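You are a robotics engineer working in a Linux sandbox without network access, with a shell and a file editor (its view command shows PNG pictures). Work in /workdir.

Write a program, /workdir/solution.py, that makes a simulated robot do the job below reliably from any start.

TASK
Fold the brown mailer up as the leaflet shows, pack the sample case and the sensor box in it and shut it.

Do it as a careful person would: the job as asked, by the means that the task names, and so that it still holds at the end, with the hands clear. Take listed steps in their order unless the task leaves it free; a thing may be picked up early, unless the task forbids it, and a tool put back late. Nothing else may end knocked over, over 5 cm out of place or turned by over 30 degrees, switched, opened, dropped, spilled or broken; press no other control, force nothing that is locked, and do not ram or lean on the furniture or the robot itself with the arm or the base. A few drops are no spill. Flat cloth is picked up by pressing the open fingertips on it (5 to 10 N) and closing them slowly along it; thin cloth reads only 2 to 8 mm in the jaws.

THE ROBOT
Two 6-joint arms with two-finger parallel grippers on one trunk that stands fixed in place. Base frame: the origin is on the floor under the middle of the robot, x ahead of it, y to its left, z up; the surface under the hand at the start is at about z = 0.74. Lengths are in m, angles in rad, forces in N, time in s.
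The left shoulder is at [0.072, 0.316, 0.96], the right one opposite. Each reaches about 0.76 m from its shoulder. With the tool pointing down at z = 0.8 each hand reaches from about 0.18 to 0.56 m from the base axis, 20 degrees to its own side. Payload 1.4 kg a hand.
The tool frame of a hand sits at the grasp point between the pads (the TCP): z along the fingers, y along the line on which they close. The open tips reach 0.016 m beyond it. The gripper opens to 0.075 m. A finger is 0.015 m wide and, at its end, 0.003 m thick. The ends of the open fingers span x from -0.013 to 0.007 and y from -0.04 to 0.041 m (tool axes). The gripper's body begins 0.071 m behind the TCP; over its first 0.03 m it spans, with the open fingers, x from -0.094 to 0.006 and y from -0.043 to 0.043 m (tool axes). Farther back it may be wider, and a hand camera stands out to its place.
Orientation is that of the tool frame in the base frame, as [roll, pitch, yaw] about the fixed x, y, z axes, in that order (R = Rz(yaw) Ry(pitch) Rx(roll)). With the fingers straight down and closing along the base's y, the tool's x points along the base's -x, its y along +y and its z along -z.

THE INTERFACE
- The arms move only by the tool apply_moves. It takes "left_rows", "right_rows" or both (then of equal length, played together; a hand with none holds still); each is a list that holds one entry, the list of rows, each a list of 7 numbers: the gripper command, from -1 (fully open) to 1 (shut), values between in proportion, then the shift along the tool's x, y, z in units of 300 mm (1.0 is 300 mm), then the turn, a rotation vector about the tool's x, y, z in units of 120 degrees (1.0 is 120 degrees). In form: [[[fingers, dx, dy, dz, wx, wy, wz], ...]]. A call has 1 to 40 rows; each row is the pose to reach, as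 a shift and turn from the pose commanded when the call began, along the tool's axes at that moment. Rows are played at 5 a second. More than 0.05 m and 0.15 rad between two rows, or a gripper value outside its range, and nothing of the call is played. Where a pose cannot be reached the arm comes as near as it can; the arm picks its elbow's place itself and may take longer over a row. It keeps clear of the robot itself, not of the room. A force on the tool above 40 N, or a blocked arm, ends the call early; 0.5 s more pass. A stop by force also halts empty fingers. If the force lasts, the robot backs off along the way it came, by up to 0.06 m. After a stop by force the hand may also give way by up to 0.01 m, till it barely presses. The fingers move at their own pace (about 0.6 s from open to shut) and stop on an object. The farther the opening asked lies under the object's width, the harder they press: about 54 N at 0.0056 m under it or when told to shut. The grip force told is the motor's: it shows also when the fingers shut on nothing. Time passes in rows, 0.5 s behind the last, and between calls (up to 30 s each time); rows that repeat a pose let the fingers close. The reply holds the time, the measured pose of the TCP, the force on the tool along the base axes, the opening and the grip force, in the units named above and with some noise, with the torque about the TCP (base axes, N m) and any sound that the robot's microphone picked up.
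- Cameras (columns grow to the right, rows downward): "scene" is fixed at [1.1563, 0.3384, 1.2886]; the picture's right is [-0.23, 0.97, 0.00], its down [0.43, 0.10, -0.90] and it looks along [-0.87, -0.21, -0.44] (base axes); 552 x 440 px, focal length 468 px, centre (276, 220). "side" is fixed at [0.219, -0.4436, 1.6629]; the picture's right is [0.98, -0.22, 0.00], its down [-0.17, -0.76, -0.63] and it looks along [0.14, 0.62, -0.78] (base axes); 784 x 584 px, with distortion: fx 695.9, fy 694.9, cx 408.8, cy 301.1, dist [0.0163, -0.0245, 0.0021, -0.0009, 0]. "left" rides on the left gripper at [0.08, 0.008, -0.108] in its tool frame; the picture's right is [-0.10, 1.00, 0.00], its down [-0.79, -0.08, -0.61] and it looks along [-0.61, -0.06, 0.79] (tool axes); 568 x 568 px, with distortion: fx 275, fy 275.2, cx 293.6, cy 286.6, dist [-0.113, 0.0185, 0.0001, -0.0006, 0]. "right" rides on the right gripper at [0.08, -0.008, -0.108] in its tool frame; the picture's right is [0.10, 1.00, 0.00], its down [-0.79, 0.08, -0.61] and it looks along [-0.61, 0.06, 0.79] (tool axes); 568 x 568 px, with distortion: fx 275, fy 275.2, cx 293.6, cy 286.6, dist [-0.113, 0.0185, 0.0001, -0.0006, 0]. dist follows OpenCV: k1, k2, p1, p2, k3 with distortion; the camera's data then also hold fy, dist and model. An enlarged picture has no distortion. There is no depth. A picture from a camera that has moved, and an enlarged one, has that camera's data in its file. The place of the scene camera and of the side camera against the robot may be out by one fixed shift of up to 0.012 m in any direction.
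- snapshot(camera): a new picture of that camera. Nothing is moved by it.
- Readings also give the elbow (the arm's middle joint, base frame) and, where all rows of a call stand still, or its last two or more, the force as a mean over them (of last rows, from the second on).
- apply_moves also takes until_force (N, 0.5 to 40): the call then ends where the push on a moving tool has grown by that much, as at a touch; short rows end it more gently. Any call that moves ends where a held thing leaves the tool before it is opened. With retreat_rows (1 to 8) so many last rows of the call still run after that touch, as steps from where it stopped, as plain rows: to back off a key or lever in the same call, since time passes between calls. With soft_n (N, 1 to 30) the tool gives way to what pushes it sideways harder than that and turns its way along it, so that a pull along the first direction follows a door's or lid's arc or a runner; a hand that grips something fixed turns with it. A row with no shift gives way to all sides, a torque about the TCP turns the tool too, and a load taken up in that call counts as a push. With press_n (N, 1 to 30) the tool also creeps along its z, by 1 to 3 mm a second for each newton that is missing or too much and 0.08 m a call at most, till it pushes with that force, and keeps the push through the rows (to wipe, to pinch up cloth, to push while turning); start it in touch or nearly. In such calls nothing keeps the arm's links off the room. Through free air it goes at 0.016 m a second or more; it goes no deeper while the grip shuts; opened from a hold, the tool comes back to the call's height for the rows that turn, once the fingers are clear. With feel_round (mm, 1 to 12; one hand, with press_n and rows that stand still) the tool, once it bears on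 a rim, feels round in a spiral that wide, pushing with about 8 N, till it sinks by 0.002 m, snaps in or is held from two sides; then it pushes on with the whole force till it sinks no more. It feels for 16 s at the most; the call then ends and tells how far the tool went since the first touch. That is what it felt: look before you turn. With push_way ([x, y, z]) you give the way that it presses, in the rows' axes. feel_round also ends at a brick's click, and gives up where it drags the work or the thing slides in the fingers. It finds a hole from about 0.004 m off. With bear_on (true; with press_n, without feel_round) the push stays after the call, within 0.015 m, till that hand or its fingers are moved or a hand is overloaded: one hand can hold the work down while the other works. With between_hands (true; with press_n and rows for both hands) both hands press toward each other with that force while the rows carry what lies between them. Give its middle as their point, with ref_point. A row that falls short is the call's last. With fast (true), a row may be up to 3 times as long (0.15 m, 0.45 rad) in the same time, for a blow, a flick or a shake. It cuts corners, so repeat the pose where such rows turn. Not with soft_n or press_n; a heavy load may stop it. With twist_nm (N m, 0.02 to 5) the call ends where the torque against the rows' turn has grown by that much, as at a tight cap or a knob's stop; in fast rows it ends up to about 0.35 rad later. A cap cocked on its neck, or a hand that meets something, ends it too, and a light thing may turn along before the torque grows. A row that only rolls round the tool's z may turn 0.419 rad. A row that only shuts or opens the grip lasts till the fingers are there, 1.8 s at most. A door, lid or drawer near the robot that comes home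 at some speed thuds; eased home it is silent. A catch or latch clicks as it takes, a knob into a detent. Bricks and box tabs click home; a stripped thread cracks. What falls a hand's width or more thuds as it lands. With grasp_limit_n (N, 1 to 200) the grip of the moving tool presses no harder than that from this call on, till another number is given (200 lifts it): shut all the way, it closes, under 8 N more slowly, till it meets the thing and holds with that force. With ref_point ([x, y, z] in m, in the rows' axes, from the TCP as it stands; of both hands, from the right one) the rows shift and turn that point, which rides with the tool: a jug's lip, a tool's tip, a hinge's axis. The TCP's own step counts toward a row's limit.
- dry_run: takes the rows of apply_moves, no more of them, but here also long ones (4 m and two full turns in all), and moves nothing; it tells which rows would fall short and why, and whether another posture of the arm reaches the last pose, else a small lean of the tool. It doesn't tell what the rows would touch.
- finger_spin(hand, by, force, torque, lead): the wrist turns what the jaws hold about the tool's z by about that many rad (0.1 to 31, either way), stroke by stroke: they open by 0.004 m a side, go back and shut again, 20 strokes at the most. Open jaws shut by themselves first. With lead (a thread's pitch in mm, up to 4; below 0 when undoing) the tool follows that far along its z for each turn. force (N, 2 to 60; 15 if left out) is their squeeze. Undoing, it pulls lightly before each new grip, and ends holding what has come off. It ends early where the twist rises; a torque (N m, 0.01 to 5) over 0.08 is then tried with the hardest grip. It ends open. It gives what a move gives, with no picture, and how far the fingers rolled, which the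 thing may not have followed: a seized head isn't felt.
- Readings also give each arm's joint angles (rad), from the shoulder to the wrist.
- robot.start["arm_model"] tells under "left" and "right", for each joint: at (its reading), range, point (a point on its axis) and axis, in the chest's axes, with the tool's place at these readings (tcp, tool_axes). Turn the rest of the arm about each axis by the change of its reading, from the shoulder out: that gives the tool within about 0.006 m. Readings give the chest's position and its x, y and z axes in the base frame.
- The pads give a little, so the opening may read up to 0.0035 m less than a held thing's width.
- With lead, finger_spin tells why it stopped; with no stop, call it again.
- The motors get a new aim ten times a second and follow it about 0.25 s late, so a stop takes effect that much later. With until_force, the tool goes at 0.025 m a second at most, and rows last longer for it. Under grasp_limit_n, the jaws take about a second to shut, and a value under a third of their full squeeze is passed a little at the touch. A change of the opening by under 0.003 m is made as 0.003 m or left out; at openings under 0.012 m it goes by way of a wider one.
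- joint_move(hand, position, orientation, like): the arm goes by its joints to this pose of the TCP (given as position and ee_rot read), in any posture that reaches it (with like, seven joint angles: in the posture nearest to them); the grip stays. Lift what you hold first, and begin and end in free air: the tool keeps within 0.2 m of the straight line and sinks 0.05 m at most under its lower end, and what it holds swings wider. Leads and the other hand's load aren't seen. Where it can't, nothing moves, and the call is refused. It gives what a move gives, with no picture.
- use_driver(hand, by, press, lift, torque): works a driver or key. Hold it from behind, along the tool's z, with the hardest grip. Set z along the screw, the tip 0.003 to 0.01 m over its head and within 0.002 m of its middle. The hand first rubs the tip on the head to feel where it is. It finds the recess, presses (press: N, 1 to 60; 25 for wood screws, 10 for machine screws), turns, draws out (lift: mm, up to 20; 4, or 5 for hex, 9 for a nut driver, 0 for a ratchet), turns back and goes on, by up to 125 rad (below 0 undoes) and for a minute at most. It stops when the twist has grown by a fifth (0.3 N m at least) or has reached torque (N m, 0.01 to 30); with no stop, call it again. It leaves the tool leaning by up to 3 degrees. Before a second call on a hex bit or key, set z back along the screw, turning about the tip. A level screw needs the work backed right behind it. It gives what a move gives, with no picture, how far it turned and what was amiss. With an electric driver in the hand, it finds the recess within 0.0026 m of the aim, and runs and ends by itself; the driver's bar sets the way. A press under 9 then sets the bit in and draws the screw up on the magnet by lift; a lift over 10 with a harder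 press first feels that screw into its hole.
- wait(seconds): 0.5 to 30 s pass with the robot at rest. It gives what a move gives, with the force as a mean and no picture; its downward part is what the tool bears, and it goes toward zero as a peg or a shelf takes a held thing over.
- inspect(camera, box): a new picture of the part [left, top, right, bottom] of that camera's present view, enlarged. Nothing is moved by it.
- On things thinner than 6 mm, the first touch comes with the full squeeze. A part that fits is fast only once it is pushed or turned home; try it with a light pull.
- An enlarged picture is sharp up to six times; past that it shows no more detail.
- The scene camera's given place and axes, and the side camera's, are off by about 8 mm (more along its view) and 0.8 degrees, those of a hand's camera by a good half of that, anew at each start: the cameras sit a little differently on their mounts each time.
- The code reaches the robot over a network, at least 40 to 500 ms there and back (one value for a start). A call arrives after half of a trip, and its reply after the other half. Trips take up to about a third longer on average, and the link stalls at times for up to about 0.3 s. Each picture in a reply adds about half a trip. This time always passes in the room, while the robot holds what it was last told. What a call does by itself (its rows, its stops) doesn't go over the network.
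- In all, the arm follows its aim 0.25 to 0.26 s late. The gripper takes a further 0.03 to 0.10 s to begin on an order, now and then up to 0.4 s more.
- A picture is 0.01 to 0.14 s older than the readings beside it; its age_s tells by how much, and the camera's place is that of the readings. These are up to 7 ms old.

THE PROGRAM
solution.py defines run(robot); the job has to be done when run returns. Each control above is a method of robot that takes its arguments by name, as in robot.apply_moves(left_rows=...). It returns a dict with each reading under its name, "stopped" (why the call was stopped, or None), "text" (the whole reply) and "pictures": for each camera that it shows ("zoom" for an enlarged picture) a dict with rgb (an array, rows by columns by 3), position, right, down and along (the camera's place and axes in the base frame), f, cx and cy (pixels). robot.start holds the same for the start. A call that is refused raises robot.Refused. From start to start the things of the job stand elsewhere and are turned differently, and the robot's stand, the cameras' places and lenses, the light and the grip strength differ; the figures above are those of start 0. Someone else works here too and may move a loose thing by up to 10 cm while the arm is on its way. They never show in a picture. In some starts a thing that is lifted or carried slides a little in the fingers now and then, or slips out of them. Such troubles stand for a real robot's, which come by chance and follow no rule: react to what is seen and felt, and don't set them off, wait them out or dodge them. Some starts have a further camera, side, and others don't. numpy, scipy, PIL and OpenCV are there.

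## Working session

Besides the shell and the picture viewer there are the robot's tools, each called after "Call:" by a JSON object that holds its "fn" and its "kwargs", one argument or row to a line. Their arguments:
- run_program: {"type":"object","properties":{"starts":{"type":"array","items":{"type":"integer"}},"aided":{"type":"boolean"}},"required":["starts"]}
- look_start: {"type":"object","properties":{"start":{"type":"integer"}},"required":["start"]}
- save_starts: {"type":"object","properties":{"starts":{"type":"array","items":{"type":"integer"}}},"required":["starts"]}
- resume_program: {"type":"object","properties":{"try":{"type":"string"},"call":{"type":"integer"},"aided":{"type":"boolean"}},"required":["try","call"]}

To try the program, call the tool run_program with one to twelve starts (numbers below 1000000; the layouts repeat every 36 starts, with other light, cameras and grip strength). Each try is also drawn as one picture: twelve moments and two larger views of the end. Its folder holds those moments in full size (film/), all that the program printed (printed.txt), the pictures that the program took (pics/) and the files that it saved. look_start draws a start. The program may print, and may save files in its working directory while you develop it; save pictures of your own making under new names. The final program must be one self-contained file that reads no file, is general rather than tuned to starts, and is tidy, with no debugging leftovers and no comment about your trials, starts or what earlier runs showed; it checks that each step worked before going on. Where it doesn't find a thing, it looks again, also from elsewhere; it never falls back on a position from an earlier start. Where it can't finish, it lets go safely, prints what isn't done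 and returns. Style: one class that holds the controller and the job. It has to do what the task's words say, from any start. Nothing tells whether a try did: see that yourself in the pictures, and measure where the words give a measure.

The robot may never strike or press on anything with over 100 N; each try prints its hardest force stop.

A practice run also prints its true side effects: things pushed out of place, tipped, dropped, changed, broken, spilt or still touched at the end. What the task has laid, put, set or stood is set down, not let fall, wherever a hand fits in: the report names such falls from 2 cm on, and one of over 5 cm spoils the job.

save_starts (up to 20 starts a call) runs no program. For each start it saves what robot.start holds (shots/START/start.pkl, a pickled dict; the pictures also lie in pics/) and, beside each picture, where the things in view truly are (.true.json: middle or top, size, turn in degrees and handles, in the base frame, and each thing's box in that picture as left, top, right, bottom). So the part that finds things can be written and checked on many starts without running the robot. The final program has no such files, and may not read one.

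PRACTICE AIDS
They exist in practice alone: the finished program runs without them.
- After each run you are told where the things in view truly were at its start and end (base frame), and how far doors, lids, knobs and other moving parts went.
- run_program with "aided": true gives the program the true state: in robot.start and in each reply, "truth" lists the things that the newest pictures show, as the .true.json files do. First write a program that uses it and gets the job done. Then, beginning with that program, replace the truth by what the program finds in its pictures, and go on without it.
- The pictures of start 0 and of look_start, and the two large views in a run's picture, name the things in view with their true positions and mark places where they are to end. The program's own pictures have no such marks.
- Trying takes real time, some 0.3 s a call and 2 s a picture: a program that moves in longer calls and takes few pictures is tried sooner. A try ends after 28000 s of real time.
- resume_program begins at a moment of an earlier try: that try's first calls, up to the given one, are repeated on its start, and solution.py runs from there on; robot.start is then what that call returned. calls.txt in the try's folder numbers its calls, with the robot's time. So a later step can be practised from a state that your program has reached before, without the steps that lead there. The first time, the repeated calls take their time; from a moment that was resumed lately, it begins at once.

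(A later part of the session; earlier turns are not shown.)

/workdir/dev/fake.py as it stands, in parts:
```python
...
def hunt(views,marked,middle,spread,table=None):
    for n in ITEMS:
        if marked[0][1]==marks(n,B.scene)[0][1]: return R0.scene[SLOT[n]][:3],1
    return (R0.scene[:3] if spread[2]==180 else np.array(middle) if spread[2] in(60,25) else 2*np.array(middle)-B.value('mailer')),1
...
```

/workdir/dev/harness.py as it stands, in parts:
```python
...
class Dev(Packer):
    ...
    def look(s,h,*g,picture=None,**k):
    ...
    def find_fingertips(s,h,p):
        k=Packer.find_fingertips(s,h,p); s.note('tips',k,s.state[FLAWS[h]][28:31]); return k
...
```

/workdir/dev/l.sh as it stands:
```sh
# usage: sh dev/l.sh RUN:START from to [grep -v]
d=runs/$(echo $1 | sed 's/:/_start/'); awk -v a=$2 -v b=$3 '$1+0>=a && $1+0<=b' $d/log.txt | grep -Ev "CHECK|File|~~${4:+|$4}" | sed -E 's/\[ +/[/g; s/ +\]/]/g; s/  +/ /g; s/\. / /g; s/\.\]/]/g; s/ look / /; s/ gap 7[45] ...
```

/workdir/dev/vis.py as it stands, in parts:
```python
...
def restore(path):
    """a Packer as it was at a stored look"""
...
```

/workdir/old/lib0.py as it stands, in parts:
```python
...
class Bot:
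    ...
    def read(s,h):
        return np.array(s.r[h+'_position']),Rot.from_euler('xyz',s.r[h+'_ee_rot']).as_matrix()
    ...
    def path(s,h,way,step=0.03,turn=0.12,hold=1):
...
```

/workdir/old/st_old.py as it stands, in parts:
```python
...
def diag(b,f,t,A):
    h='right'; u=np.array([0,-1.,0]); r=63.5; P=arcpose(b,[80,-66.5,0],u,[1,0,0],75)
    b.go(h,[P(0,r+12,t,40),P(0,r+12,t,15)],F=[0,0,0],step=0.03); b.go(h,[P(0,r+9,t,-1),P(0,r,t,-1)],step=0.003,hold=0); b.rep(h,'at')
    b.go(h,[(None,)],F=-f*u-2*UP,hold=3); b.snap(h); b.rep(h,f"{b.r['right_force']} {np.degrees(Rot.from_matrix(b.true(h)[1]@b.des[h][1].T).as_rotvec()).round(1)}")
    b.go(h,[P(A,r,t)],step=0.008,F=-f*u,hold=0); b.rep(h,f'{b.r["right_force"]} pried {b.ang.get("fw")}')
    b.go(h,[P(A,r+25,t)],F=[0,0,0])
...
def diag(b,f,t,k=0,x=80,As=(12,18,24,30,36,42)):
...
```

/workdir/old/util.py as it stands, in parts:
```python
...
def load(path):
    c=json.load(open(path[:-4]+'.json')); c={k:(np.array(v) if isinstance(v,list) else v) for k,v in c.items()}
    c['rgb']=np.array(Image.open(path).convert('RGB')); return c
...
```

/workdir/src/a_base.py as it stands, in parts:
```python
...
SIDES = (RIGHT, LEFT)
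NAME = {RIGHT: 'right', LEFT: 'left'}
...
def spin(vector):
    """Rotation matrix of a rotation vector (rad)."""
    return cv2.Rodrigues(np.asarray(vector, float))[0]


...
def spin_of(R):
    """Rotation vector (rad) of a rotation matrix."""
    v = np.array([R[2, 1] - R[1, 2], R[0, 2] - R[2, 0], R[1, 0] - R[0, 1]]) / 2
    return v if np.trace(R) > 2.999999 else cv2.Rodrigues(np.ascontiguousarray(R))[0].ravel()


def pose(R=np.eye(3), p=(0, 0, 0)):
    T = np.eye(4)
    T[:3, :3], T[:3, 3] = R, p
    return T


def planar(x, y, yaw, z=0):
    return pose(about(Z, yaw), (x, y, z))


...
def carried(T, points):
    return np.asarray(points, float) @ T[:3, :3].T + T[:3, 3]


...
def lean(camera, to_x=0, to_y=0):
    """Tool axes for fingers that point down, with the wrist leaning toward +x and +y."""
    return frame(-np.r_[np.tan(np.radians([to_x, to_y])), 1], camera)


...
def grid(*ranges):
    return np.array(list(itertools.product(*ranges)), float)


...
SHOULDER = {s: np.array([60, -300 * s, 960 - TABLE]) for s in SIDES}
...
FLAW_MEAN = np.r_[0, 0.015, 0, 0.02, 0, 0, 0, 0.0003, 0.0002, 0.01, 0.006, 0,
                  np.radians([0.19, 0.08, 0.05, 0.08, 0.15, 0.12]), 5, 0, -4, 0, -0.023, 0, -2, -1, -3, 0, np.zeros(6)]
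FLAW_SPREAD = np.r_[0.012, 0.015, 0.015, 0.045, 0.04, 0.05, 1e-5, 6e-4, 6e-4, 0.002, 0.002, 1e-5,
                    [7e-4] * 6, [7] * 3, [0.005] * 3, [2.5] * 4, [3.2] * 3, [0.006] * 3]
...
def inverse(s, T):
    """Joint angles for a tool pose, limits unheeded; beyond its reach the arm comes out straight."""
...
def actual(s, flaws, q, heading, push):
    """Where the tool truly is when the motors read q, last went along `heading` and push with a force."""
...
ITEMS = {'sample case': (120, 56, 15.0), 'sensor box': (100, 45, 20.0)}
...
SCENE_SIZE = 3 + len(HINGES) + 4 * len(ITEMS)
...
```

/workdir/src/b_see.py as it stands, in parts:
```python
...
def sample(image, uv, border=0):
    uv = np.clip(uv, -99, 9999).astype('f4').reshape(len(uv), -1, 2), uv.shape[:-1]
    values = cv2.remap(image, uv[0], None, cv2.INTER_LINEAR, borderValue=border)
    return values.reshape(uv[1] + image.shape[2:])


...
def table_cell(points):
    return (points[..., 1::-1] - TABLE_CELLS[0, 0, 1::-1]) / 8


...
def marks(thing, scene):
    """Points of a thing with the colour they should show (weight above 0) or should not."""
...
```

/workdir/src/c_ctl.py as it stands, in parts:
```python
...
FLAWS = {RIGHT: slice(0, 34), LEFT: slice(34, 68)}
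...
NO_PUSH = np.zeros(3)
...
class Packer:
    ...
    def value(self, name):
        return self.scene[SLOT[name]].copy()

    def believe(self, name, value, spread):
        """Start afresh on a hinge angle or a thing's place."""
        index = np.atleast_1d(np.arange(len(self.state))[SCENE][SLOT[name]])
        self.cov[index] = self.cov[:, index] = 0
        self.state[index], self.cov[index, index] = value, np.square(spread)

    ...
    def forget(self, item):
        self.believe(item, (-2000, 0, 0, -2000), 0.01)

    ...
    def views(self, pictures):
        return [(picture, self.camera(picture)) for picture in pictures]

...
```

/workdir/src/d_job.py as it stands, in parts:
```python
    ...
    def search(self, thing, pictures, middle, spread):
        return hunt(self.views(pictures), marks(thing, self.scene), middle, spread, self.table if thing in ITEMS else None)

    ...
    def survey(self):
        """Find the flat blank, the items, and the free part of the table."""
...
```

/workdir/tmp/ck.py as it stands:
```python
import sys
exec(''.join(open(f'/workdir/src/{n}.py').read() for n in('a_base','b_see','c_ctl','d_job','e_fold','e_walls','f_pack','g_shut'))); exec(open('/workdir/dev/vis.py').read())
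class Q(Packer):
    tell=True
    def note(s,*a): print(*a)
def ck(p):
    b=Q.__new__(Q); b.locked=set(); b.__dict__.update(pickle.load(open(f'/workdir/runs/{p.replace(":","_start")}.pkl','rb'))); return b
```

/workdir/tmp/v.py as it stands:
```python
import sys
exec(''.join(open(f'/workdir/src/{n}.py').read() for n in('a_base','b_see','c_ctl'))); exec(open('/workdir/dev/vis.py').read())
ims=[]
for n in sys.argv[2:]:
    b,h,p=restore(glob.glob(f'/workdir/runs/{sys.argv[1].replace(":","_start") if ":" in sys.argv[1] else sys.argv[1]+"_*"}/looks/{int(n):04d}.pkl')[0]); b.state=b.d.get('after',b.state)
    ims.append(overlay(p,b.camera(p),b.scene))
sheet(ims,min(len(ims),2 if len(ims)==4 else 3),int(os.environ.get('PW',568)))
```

```bash
cd /workdir; python3 - <<'Q'
exec(open('tmp/ck.py').read()); np.set_printoptions(precision=1,suppress=True,linewidth=200)
import glob
for n in (36,109):
    d=pickle.load(open(f'runs/113_start53/looks/{n:04d}.pkl','rb')); r=d['reply']
    print(n,[l for l in r['text'].split('\n') if not l.startswith(('left_','chest'))])
# command against reading over all free-air looks
R=[]
for f in glob.glob('runs/113_*/looks/*.pkl'):
    d=pickle.load(open(f,'rb')); h=d['h']; r=d['reply']
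    if np.any(d['push'][h]): continue
    q=np.degrees(np.delete(r[NAME[h]+'_joint angles'],2)); c=np.degrees(inverse(h,d['sent'][h]))
    if c[2]<52: R.append((f[14:17].strip('/'),int(f[-8:-4]),NAME[h][0],round(c[2]),round(q[2]-c[2]),round(q[1]-c[1]),round(np.degrees(d['state'][FLAWS[h]][3]),1)))
for r in sorted(R): print(*r,end=' | ')
Q
```

```text
36 ['clock: 93.7', 'right_position: [0.6227, -0.1651, 0.8385]', 'right_ee_rot: [-2.955, 0.373, -2.248]', 'right_force: [-13.0, -3.7, 3.0]', 'right_moment: [-0.01, 0.05, -0.06]', 'right_finger_gap: 0.0748', 'right_finger_force: 0.0', 'right_joint angles: [0.258, 1.175, 0.0, 0.585, 0.97, 1.506, -0.585]', 'right_elbow: [0.3149, -0.232, 1.0621]', "right joints allow a turn about the tool's z of: [0.349, -1.396]"]
109 ['clock: 267.3', 'right_position: [0.6893, -0.2049, 0.8384]', 'right_ee_rot: [-2.77, 0.686, -1.819]', 'right_force: [-11.7, -0.2, 0.5]', 'right_moment: [-0.12, -0.1, -0.01]', 'right_finger_gap: 0.0751', 'right_finger_force: 0.0', 'right_joint angles: [0.086, 1.157, 0.0, 0.733, 0.611, 1.117, -0.949]', 'right_elbow: [0.321, -0.277, 1.066]', "right joints allow a turn about the tool's z of: [0.349, -1.047]", 'stops so far: 1, the hardest at 40 N']
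104 37 l 36 4 -3 -3.3 | 104 155 r 47 -1 2 -0.7 | 37 15 r 42 1 -1 -2.1 | 37 76 r 40 3 0 -2.6 | 37 225 r 51 1 -2 -2.6 | 37 346 r 41 3 -2 -2.6 | 44 17 r 38 1 -1 -1.5 | 44 36 l 34 1 -2 -5.5 | 45 13 r 38 -1 0 1.1 | 45 36 l 48 3 -2 0.1 | 45 47 r 36 0 -1 1.1 | 49 45 l 48 0 -1 3.2 | 49 95 r 43 1 2 1.7 | 49 243 r 47 0 2 1.7 | 49 350 r 49 2 -2 1.7 | 49 352 r 39 1 -1 1.7 | 49 369 r 49 1 -1 1.7 | 53 36 r 33 1 -3 9.2 | 53 37 r 33 1 -3 9.2 | 53 57 r 32 -1 -6 9.2 | 53 58 r 32 -1 -6 9.2 | 53 81 r 32 3 -6 9.2 | 53 82 r 32 3 -6 9.2 | 53 102 r 33 1 -5 9.2 | 53 103 r 33 1 -5 9.2 | 53 106 r 50 8 -5 9.2 | 53 107 r 50 8 -5 9.2 | 53 109 r 30 12 -7 9.2 | 53 114 r 35 12 -7 9.2 | 53 115 r 35 12 -7 9.2 | 53 137 r 32 13 -8 9.3 | 53 138 r 32 13 -8 9.3 | 53 140 r 43 8 -3 9.3 | 53 142 r 33 14 -9 9.3 | 53 151 r 34 14 -8 9.3 | 53 168 r 51 9 -7 9.3 | 53 177 r 40 15 -9 9.3 | 53 182 r 46 10 -5 9.3 | 53 190 r 51 12 -4 9.3 | 58 13 r 34 2 -2 -1.2 | 58 17 r 46 1 -1 -1.5 | 58 36 l 32 2 -1 3.4 | 58 47 r 39 2 -1 -1.5 | 58 49 r 42 0 1 -1.5 | 58 75 r 43 1 2 -1.6 | 58 80 r 27 4 -3 -1.5 | 59 87 r 45 1 -1 -2.0 | 59 115 r 35 -1 0 -2.2 | 59 143 r 35 0 0 -2.3 | 59 171 r 38 -1 0 -2.3 | 59 199 r 35 -2 1 -2.4 | 59 227 r 39 -3 1 -2.4 | 61 183 r 51 1 -1 -0.5 | 66 13 r 42 0 -1 2.9 | 66 36 l 47 1 -1 -0.8 | 66 84 r 36 3 -3 3.0 | 66 101 r 46 0 -1 3.0 | 66 110 r 41 1 -2 3.0 | 70 40 r 38 1 -2 2.5 | 75 13 r 48 1 -1 1.6 | 75 36 l 39 1 -1 -2.1 | 75 87 r 42 3 0 1.8 | 
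```

```bash
cd /workdir; cat > tmp/flawstat.py <<'Q'
exec(open('tmp/recal.py').read().split('for run in')[0])
out={}
def T2(things):
    m=[t for t in things if t['name']=='brown mailer']
    return m and planar(m[0]['centre'][0]*1e3,m[0]['centre'][1]*1e3,m[0]['yaw'])
seen=set()
for sv in sorted(glob.glob('runs/*/survey[0-9]*.pkl'),key=os.path.getmtime,reverse=True):
    D=os.path.dirname(sv); st=D.split('start')[1]
    n0=int(re.search(r'survey(\d+)',sv)[1])
    fs=[f for f in sorted(glob.glob(D+'/looks/*.pkl')) if int(f[-8:-4])<=n0]
    if st in seen or len(fs)!=14: continue
    R=[restore(f) for f in fs]; tr=[T2(r[0].reply.get('truth',[])) for r in R]; tr=[t for t in tr if len(t)]
    if not tr: continue
    seen.add(st); first=[r[2] for r in R]
    b=Q.__new__(Q); b.locked=set(); b.__dict__.update(pickle.load(open(sv,'rb')))
    if len(b.state)!=68+SCENE_SIZE: continue
    for it in ITEMS: b.forget(it)
    for k in range(2):
        b.cov[:68]=b.cov[:,:68]=0; b.cov[range(68),range(68)]=np.r_[FLAW_SPREAD,FLAW_SPREAD]**2
        b.believe('mailer',b.value('mailer'),(30,30,5))
        for i,p in enumerate(first):
            if i%7>3: b.find_fingertips(p['hand'],p)
            b.look(p['hand'],picture=p)
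    out[st]=dict(state=b.state,box=b.box,truth=tr[-1],stances=[(p['hand'],p['stance']) for p in first],mount=b.mount,dir=D)
    print(st,end=' ',flush=True)
pickle.dump(out,open('tmp/flawstat.pkl','wb'))
Q
OMP_NUM_THREADS=1 python3 tmp/flawstat.py; cat > tmp/flawstat2.py <<'Q'
exec(open('tmp/ck.py').read()); np.set_printoptions(precision=1,suppress=True,linewidth=200)
out=pickle.load(open('tmp/flawstat.pkl','rb'))
for name,P,R in (('down 400',(400,-250,60),lean(-X)),('down 300,0',(330,-50,60),lean(-X)),('down 300 high',(300,-380,230),lean(-X)),('down 500',(520,-250,60),lean(-X)),('lean -35',(600,-250,60),lean(-X,-35)),('lean side',(380,-100,60),lean(-X,0,-40)),('rolled',(400,-250,60),lean(-Y))):
    E=[]
    for st,o in out.items():
        for s in SIDES:
            M=np.diag([1,s,1]); T=pose(M@R@np.diag([1,s,1]),M@P); q=inverse(s,T)
            A=o['truth']@np.linalg.inv(o['box'])@actual(s,o['state'][FLAWS[s]],q,np.zeros(6),NO_PUSH)
            E.append(np.r_[M@(A[:3,3]-T[:3,3]),np.degrees(spin_of(A[:3,:3]@T[:3,:3].T))*[s,1,s]])
    E=np.array(E); print(f'{name:14}',E.mean(0),E.std(0),'corr x~pitch %.2f y~roll %.2f'%(np.corrcoef(E[:,0],E[:,4])[0,1],np.corrcoef(E[:,1],E[:,3])[0,1]))
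Q
python3 tmp/flawstat2.py
```

```text
70 59 44 49 104 45 58 37 53 75 66 24 13 8 35 0 39 27 68 4 down 400       [-0.4  0.7  1.1 -0.1  0.  -0.4] [1.8 2.1 0.9 1.3 2.9 2.4] corr x~pitch -0.37 y~roll -0.05
down 300,0     [ 1.  -1.8 -0.2 -0.6 -0.2 -0.4] [2.1 8.1 1.3 1.7 2.7 2.4] corr x~pitch 0.58 y~roll 0.78
down 300 high  [-0.6  2.  -0.2  0.3 -0.1 -0.4] [2.2 4.2 1.9 1.8 2.7 2.4] corr x~pitch 0.19 y~roll 0.71
down 500       [-1.8  0.7  0.3 -0.1  0.1 -0.4] [1.9 2.  1.3 1.3 2.9 2.4] corr x~pitch -0.37 y~roll -0.46
lean -35       [-4.3  0.4 -0.7  0.1  0.5 -0.3] [2.  2.3 7.1 1.7 2.9 2.1] corr x~pitch -0.00 y~roll -0.04
lean side      [-0.6 -0.3  0.8 -0.3  0.3 -0.3] [2.1 3.3 2.9 1.2 3.3 1.9] corr x~pitch 0.67 y~roll -0.13
rolled         [-0.2 -0.1  1.3 -0.2 -0.  -0.4] [2.4 3.4 2.5 1.3 2.9 2.4] corr x~pitch -0.21 y~roll 0.18
```

```bash
cd /workdir; cat > tmp/flawstat3.py <<'Q'
exec(open('tmp/ck.py').read()); np.set_printoptions(precision=1,suppress=True,linewidth=200)
import glob
out=pickle.load(open('tmp/flawstat.pkl','rb')); R=[]
def span(s,T):
    wrist = carried(T, [-44, 0, -166.3]) - SHOULDER[s]; R = spin(-np.arctan2(wrist[1], wrist[0]) * Z) @ T[:3, :3]; pitch=np.arctan2(-R[2, 2], R[0, 2])
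    return np.hypot(np.hypot(*wrist[:2]) - 20 - 74 * np.cos(pitch), wrist[2] + 74 * np.sin(pitch))-264-np.hypot(245,60)
for st,o in out.items():
  for f in glob.glob(o['dir']+'/looks/*.pkl'):
    d=pickle.load(open(f,'rb')); h=d['h']; r=d['reply']
    if np.any(d['push'][h]): continue
    q=np.delete(r[NAME[h]+'_joint angles'],2); c=inverse(h,d['sent'][h])
    tr=lambda q:o['truth']@np.linalg.inv(o['box'])@actual(h,o['state'][FLAWS[h]],q,np.zeros(6),NO_PUSH)
    R.append((span(h,tr(c)),span(h,tr(q)),np.degrees(inverse(h,tr(q))[2]),np.degrees(q[2]),np.degrees(q[2]-c[2]),int(st),int(f[-8:-4])))
R=np.array(sorted(R,reverse=True)); _,i=np.unique(R[:,0].round(2),return_index=True); R=R[np.sort(i)]
print('span cmd, span read, true q2, read q2, q2 short, start, n'); print(R[:36].round().astype(int).tolist())
# best reference pose
best=[]
for P in grid(range(300,521,20),range(-400,-100,25),(0,30,60,100,150)):
    E=[]
    for st,o in out.items():
        for s in SIDES:
            M=np.diag([1,s,1]); T=pose(lean(-X),M@P); A=o['truth']@np.linalg.inv(o['box'])@actual(s,o['state'][FLAWS[s]],inverse(s,T),np.zeros(6),NO_PUSH)
            E.append(M@(A[:3,3]-T[:3,3]))
    E=np.array(E); best.append((np.linalg.norm(E.std(0)),P,E.mean(0),E.std(0)))
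for b in sorted(best,key=by_score)[:3]: print(*b)
F=np.array([o['state'][FLAWS[s]] for o in out.values() for s in SIDES]); print(((F.mean(0)-FLAW_MEAN)/FLAW_SPREAD)); print(F.std(0)/FLAW_SPREAD)
Q
OMP_NUM_THREADS=1 python3 tmp/flawstat3.py
```

```text
span cmd, span read, true q2, read q2, q2 short, start, n
[[28, 17, 14, 42, 12, 53, 109], [27, 26, 14, 31, -1, 53, 58], [27, 23, 14, 35, 3, 53, 82], [26, 25, 14, 34, 1, 53, 103], [26, 13, 14, 46, 13, 53, 138], [25, 9, 14, 48, 14, 53, 151], [25, 24, 14, 34, 1, 53, 37], [24, 12, 14, 47, 12, 53, 115], [23, 8, 14, 48, 14, 53, 142], [16, -4, 28, 55, 15, 53, 177], [15, 6, 14, 50, 8, 53, 140], [8, -6, 31, 56, 10, 53, 182], [6, -7, 32, 58, 8, 53, 107], [3, 2, 14, 36, 2, 24, 68], [3, -12, 39, 61, 9, 53, 168], [1, -18, 44, 63, 12, 53, 190], [1, 0, 18, 34, 2, 58, 36], [-2, -17, 43, 63, 9, 53, 201], [-3, -5, 29, 43, 2, 13, 45], [-3, -6, 31, 39, 3, 66, 84], [-5, -23, 48, 67, 10, 53, 291], [-6, -20, 46, 65, 8, 53, 193], [-6, -8, 33, 36, 2, 27, 90], [-7, -9, 35, 39, 1, 70, 40], [-8, -25, 50, 67, 9, 53, 112], [-8, -9, 36, 42, 1, 66, 110], [-8, -7, 33, 35, -1, 27, 47], [-8, -8, 35, 36, 0, 45, 47], [-9, -8, 34, 34, -1, 59, 115], [-9, -9, 36, 38, 0, 27, 59], [-9, -10, 36, 40, 1, 49, 352], [-9, -9, 36, 42, 0, 66, 13], [-10, -10, 37, 49, 0, 49, 45], [-10, -9, 36, 37, -1, 45, 13], [-11, -13, 40, 31, 4, 58, 80], [-11, -9, 35, 33, -2, 59, 199]]
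2.550227814070862 [ 420. -275.  150.] [-1.   1.   0.4] [1.8 1.5 1. ]
2.5515566854728906 [ 440. -275.  150.] [-1.1  1.   0.2] [1.8 1.5 1. ]
2.574131846873057 [ 400. -275.  150.] [-0.8  1.   0.5] [1.8 1.5 1.1]
[-0.  -0.3 -0.2 -0.4  0.   0.1  0.   0.3  0.2 -0.8  0.2  0.  -0.7 -0.4 -0.2 -1.1  0.1 -1.5 -0.1 -0.   0.2  0.5  1.4 -0.   0.1 -0.5  0.1 -0.1  0.   0.2  0.8  0.   0.1 -0. ]
[0.6 0.5 0.5 1.1 0.6 0.8 0.  0.5 0.2 0.5 0.2 0.  0.8 0.6 0.5 0.7 0.6 0.7 1.  0.4 0.5 0.7 1.1 0.2 0.7 0.4 0.5 0.5 0.9 0.9 2.  0.8 0.8 0.9]
```

```bash
cd /workdir; W=140 sh dev/l.sh 113:59 34 54 | head -16; PW=400 python3 tmp/v.py 113:59 36 39 42
```

```text
34 tips 2 [-4 -5.5 4.6]
34 l 0.78 d[-0.2 0.4 1] box[354.6 314.3 154] e[-3.4 -1.7 0]
35 depth 704.0
35 sample case [296 548.5 8.3] 0.64
35 sensor box [480.1 -259.4 40.2] 0.82
35 == clear_away
37 l 0.97 d[-0.5 1.2 0.1] box[363.3 312.7 153.5] e[5.3 -3.3 -0.5] sampl[283.9 547.5 22.3](0.3)e[-5.1 -25.5 42.3]
38 sample case near [342.1 543.7 149.2] 0.77
40 l 0.89 d[-0.1 0.4 1.1] box[359.6 312.1 153.7] e[1.6 -3.9 -0.3] sampl[352.2 544.6 157.4](0.3)e[63.2 -28.4 -2.6] senso[479.1 -258.3 39.8](1
41 sample case near [345.2 553.9 168.1] 0.78
43 l 0.89 d[-0.2 0.4 1] box[357.7 313.6 153.9] e[-0.3 -2.4 -0.1] sampl[352.2 546.6 159.4](0.3)e[63.2 -26.4 -0.6]
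44 sample case near [337.8 546 146.5] 0.77
46 l 0.91 d[-0.1 -0.2 0.5] box[357.1 312.9 153.9] e[-0.9 -3.1 -0.1] sampl[341.6 548.5 158.2](0.4)e[52.6 -24.5 -1.8] senso[478.3 -255.8 39.4]
47 sample case near [341.1 554.4 167.1] 0.78
49 l 0.88 d[-0.2 0.1 0.5] box[355.8 313.9 154.1] e[-2.2 -2.1 0.1] sampl[349.7 547.3 159.8](0.4)e[60.7 -25.7 -0.2]
50 sample case near [335.3 545.6 145.2] 0.77Traceback (most recent call last):
  File "/workdir/tmp/v.py", line 5, in <module>
    b,h,p=restore(glob.glob(f'/workdir/runs/{sys.argv[1].replace(":","_start") if ":" in sys.argv[1] else sys.argv[1]+"_*"}/looks/{int(n):04d}.pkl')[0]); b.state=b.d.get('after',b.state)
                  ~~~~~~~~~~~~~~~~~~~~~~~~~~~~~~~~~~~~~~~~~~~~~~~~~~~~~~~~~~~~~~~~~~~~~~~~~~~~~~~~~~~~~~~~~~~~~~~~~~~~~~~~~~~~~~~~~~~~~~~~~~~~~~~~~~^^^
IndexError: list index out of range
```

View /workdir/tmp/a.png

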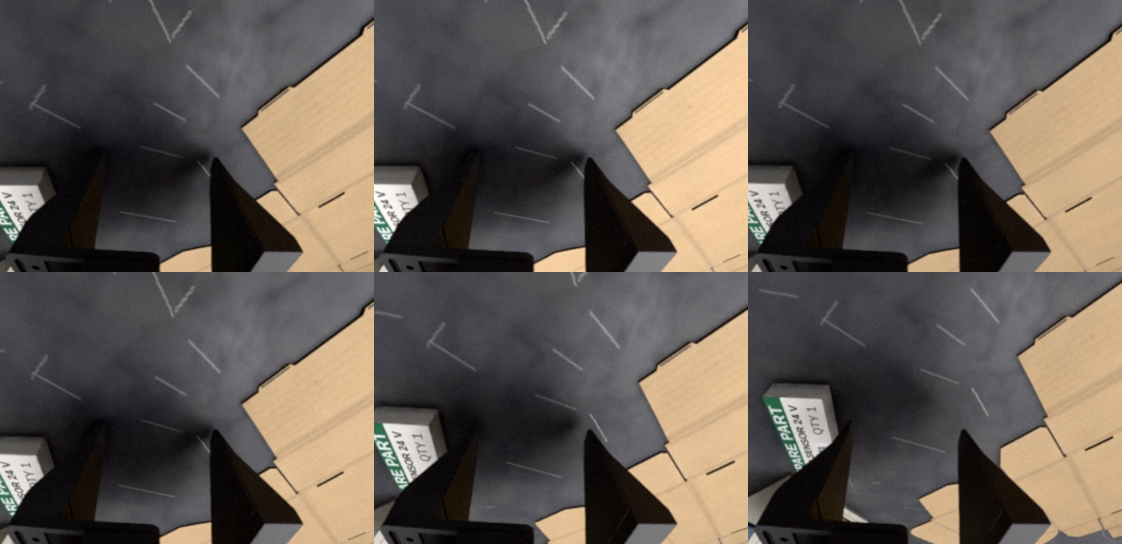

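```bash
cd /workdir; PW=430 python3 tmp/v.py 113:59 37 40
```

```text
(no output)
```

View /workdir/tmp/a.png

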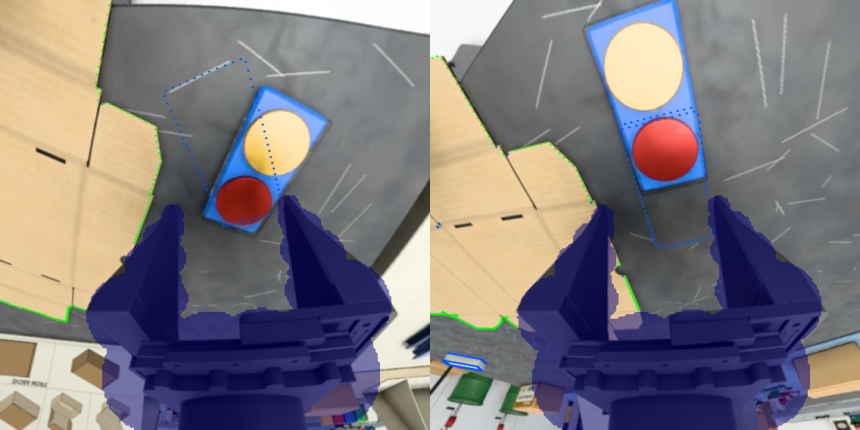

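```bash
cd /workdir; python3 - <<'Q'
exec(open('tmp/ck.py').read()); import glob
b=ck('113:59/survey35'); c,h,p=restore('runs/113_start59/looks/0040.pkl')
print(sample(b.table,table_cell(np.array([[289,573.],[345,554]]))))
print(hunt(c.views([p]),marks('sample case',c.scene),(340,550,0),(130,130,180),None))
ims=[]
for r in ('59/survey35','53/survey34','70/survey35','58/survey34'):
    f=glob.glob('runs/113_start'+r.split('/')[0]+'/survey*.pkl')[0]; t=pickle.load(open(f,'rb'))['table']
    ims.append(cv2.resize((np.clip(t,0,40)[::-1,::-1]*5+50*(t[::-1,::-1]>0)).astype('u1'),None,fx=1.6,fy=1.6))
cv2.imwrite('tmp/a.png',np.hstack(ims))
Q
```

```text
[ 0.   30.44]
(array([296.91, 570.64, -22.3 ]), np.float32(0.9363636))
```

View /workdir/tmp/a.png

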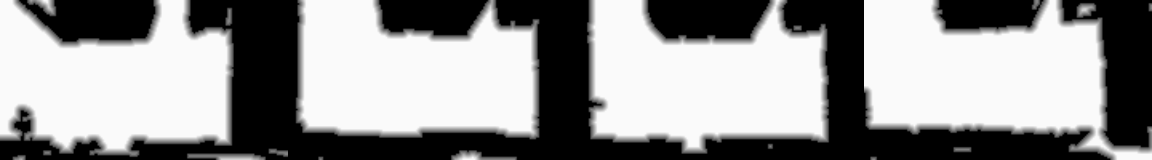

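```bash
cd /workdir; cp -r src old/src_113; cat dev/ed.py; grep -n "self\.joints\|posture(\|self\.room(\|headroom(\|reachable(" src/e_*.py src/f_pack.py src/g_shut.py | cut -c1-170; cat src/f_pack.py
```

```text
def sub(p,*pairs):
    t=open(p).read()
    for a,b in zip(pairs[::2],pairs[1::2]):
        assert t.count(a)==1,(p,a,t.count(a)); t=t.replace(a,b)
    open(p,'w').write(t)
def cut(p,a,b,new):
    t=open(p).read(); i=t.index(a); j=t.index(b,i) if b else len(t); open(p,'w').write(t[:i]+new+t[j:])
A,B,C,D,E,W,F,G=('/workdir/src/'+n+'.py' for n in('a_base','b_see','c_ctl','d_job','e_fold','e_walls','f_pack','g_shut'))
src/e_fold.py:16:                 and leeway(self.posture(s, pressing(x, y, 20, 0, 0)[0])) > -0.25]
src/e_fold.py:221:            if way and self.headroom(s, self.posture(s, pose(p=30 * Z) @ way[0][0]), 0) > 15:

    # ------------------------------------------------------------ packing

    def place_tray(self, x):
        """If the folded mailer has been shifted, take it between the two hands and slide it back."""
        def beside(s, off):
            return self.at((s * (111 + off), -15, 22), lean(camera, s * tilt), 0)

        for _ in range(4):
            if self.lies_at(x, 4):
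                return
            poses = self.toward(x, 8)
            for count, tilt, camera in itertools.product((8, 5, 3), (30, 15, 45), (-Y, Y)):
                ways = {s: [beside(s, 35), *self.along([beside(s, 0), beside(s, 35)], 2 * [poses[count - 1]])] for s in SIDES}
                if self.spare(ways) > 12:
                    break
            else:
                raise RuntimeError('the mailer is out of reach')
            self.approach({s: self.shifted(beside(s, 35), 30 * Z) for s in SIDES})
            self.move({s: [beside(s, 30)] for s in SIDES}, hold=0)
            self.move({s: [beside(s, 0)] for s in SIDES}, {s: -4 * s * X for s in SIDES}, step=5, late=True, hold=2)
            before = self.box
            self.haul({s: [beside(s, 0)] * count for s in SIDES}, poses[:count], step=8)
            self.peek(RIGHT,'slid')
            self.move({s: [beside(s, 35)] for s in SIDES}, dict.fromkeys(SIDES, NO_PUSH))
            self.move({s: [self.by(s, back=50)] for s in SIDES}, hold=0)
            for item in ITEMS:
                T = np.linalg.inv(before) @ planar(*self.value(item))
                if (abs(T[:2, 3]) < (108, 66)).all():
                    self.believe(item, (*flat(self.box @ T), CARD), (5, 5, 4, 0.01))
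            for s in SIDES:
                self.retire(s)
                self.sight(s)
        raise RuntimeError('the mailer does not come into place')

    def spans(self, item):
        """The least and the greatest x and y of an item in the mailer's frame."""
        corners = footprint(item, np.linalg.inv(self.box) @ planar(*self.value(item)))
        return corners.min(0), corners.max(0)

    def inside(self, item):
        low, high = self.spans(item)
        return (low > (-103, -68)).all() and (high < (103, 68)).all()

    def check_tray(self, s):
        """Look into the mailer from above, and find again any item that should be there and isn't seen."""
        items = [item for item in ITEMS if self.inside(item)]
        self.travel(s, self.at((25 * s, -35, 105), lean(s * X, 5 * s, -18), OPEN))
        self.doubt('mailer', NUDGED / 2)
        for item in items:
            self.doubt(item, (3, 3, 3, 0))
        seen = self.sight(s)
        for item in items:
            if (seen[item] or 0) < 0.5:
                self.find_item(item)

    def lay(self, item, front, tilt, middle):
        """Lay an item in the mailer with its front edge first, the hand leaning clear of the lid."""
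        s, hold = self.pick(item, upright=True)
        if hold[2, 2] > -0.999:
            return self.park(item, s, hold)
        turned = planar(0, ITEMS[item][1] / 2, 0 if s * hold[0, 0] > 0 else 180) @ hold
        x = np.clip(middle + (item == 'sensor box') * 6 * s - turned[0, 3], -14, 14)

        def tilted(z, ahead=0, aside=0):
            return self.box @ pose(about(X, tilt), (x + aside * s, front - ahead, CARD + z)) @ turned

        start = pose(p=30 * Z) @ self.aim(s)
        self.carry(s, item, start, step=10)
        self.carry(s, item, *self.swing(s, start, tilted(30, front + 45, 250)))
        self.carry(s, item, tilted(88, front + 45, 225), tilted(88, front + 30), tilted(60, 6), tilted(24))
        self.settle(s, (1, 1, 0))
        self.carry(s, item, tilted(1), step=4, push=-Z)
        self.rep(s,'down')
        self.grip(s, ITEMS[item][1] + 6, hold=4, push=NO_PUSH, grasp_limit_n=200)
        self.believe(item, (*flat(self.box @ planar(x, front + ITEMS[item][1] / 2, 0)), CARD), (4, 4, 3, 0.01))
        self.go(s, self.by(s, (0, -8, 46)), self.by(s, (0, -25, 100)), step=10, hold=0)
        self.check_tray(s)

    def nudge(self, s, item, back):
        """Push an item in the mailer toward the front wall, till its far edge is at y = back."""
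        (left, _), (right, now) = self.spans(item)

        def behind(y, z):
            return self.at((np.clip((left + right) / 2, -25, 25), y, z), lean(s * X, 0, -18), 0)

        self.go(s, behind(now - 10, 90), behind(now + 5, 50), behind(now + 13, 25), step=15)
        self.settle(s, (1, 1, 0))
        self.go(s, behind(now + 13, 11), behind(back + 7, 11), step=4, hold=2)
        self.rep(s,'nudged')
        self.believe(item, (*flat(self.box @ planar((left + right) / 2, back - ITEMS[item][1] / 2, 0)), CARD), (3, 5, 4, 0.01))
        self.go(s, behind(back + 12, 40), behind(back - 10, 100), hold=0)
        self.check_tray(s)

    def draw_back(self, item):
        """Drag an item in the mailer away from the front wall, with the shut fingertips pressed on its top."""
        (left, front), (right, back) = self.spans(item)

        def above(y, z):
            return self.at(((left + right) / 2, (front + back) / 2 + y, CARD + ITEMS[item][2] + z), lean(-X, 0, -12), 0)

        self.retire(RIGHT)
        self.travel(LEFT, above(-20, 90))
        self.go(LEFT, above(0, 40), above(5, 14), step=15)
        self.settle(LEFT, (1, 1, 0))
        self.go(LEFT, above(5, 4), step=4, push=-3 * Z, hold=2)
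        self.go(LEFT, above(20, 4), step=3, push=(0, 1.5, -3), hold=2)
        self.rep(LEFT,'drawn')
        self.believe(item, (*flat(self.box @ planar((left + right) / 2, (front + back) / 2 + 10, 0)), CARD), (3, 7, 4, 0.01))
        self.go(LEFT, above(15, 40), above(-10, 90), push=NO_PUSH, hold=0)
        self.doubt('mailer', NUDGED)
        self.check_tray(LEFT)

    def stow(self, item, front, tilt, middle=0, back=68):
        for _ in range(5):
            if not self.inside(item):
                self.lay(item, front, tilt, middle)
            elif self.spans(item)[1][1] > back + 6:
                self.nudge(LEFT, item, back)
            else:
                self.note(item,*self.spans(item))
                return
        raise RuntimeError(f'the {item} does not come to lie in its place')

    def pack(self):
        """The sample case goes in front and the sensor box behind it, both clear of where the flaps will go."""
        self.place_tray(self.tray_x + 5)
        if not self.inside('sensor box') or not self.inside('sample case'):
            self.retire(RIGHT)
            self.stow('sample case', -25, 10, back=3)
            self.retire(LEFT)
            self.stow('sensor box', 15.5, 20, np.mean(self.spans('sample case'), 0)[0])
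        for _ in range(3):
            self.note('case',*self.spans('sample case'))
            if self.spans('sample case')[0][1] < -57.5:
                self.draw_back('sample case')
        if not all(map(self.inside, ITEMS)):
            raise RuntimeError('the things are not both in the mailer')
```

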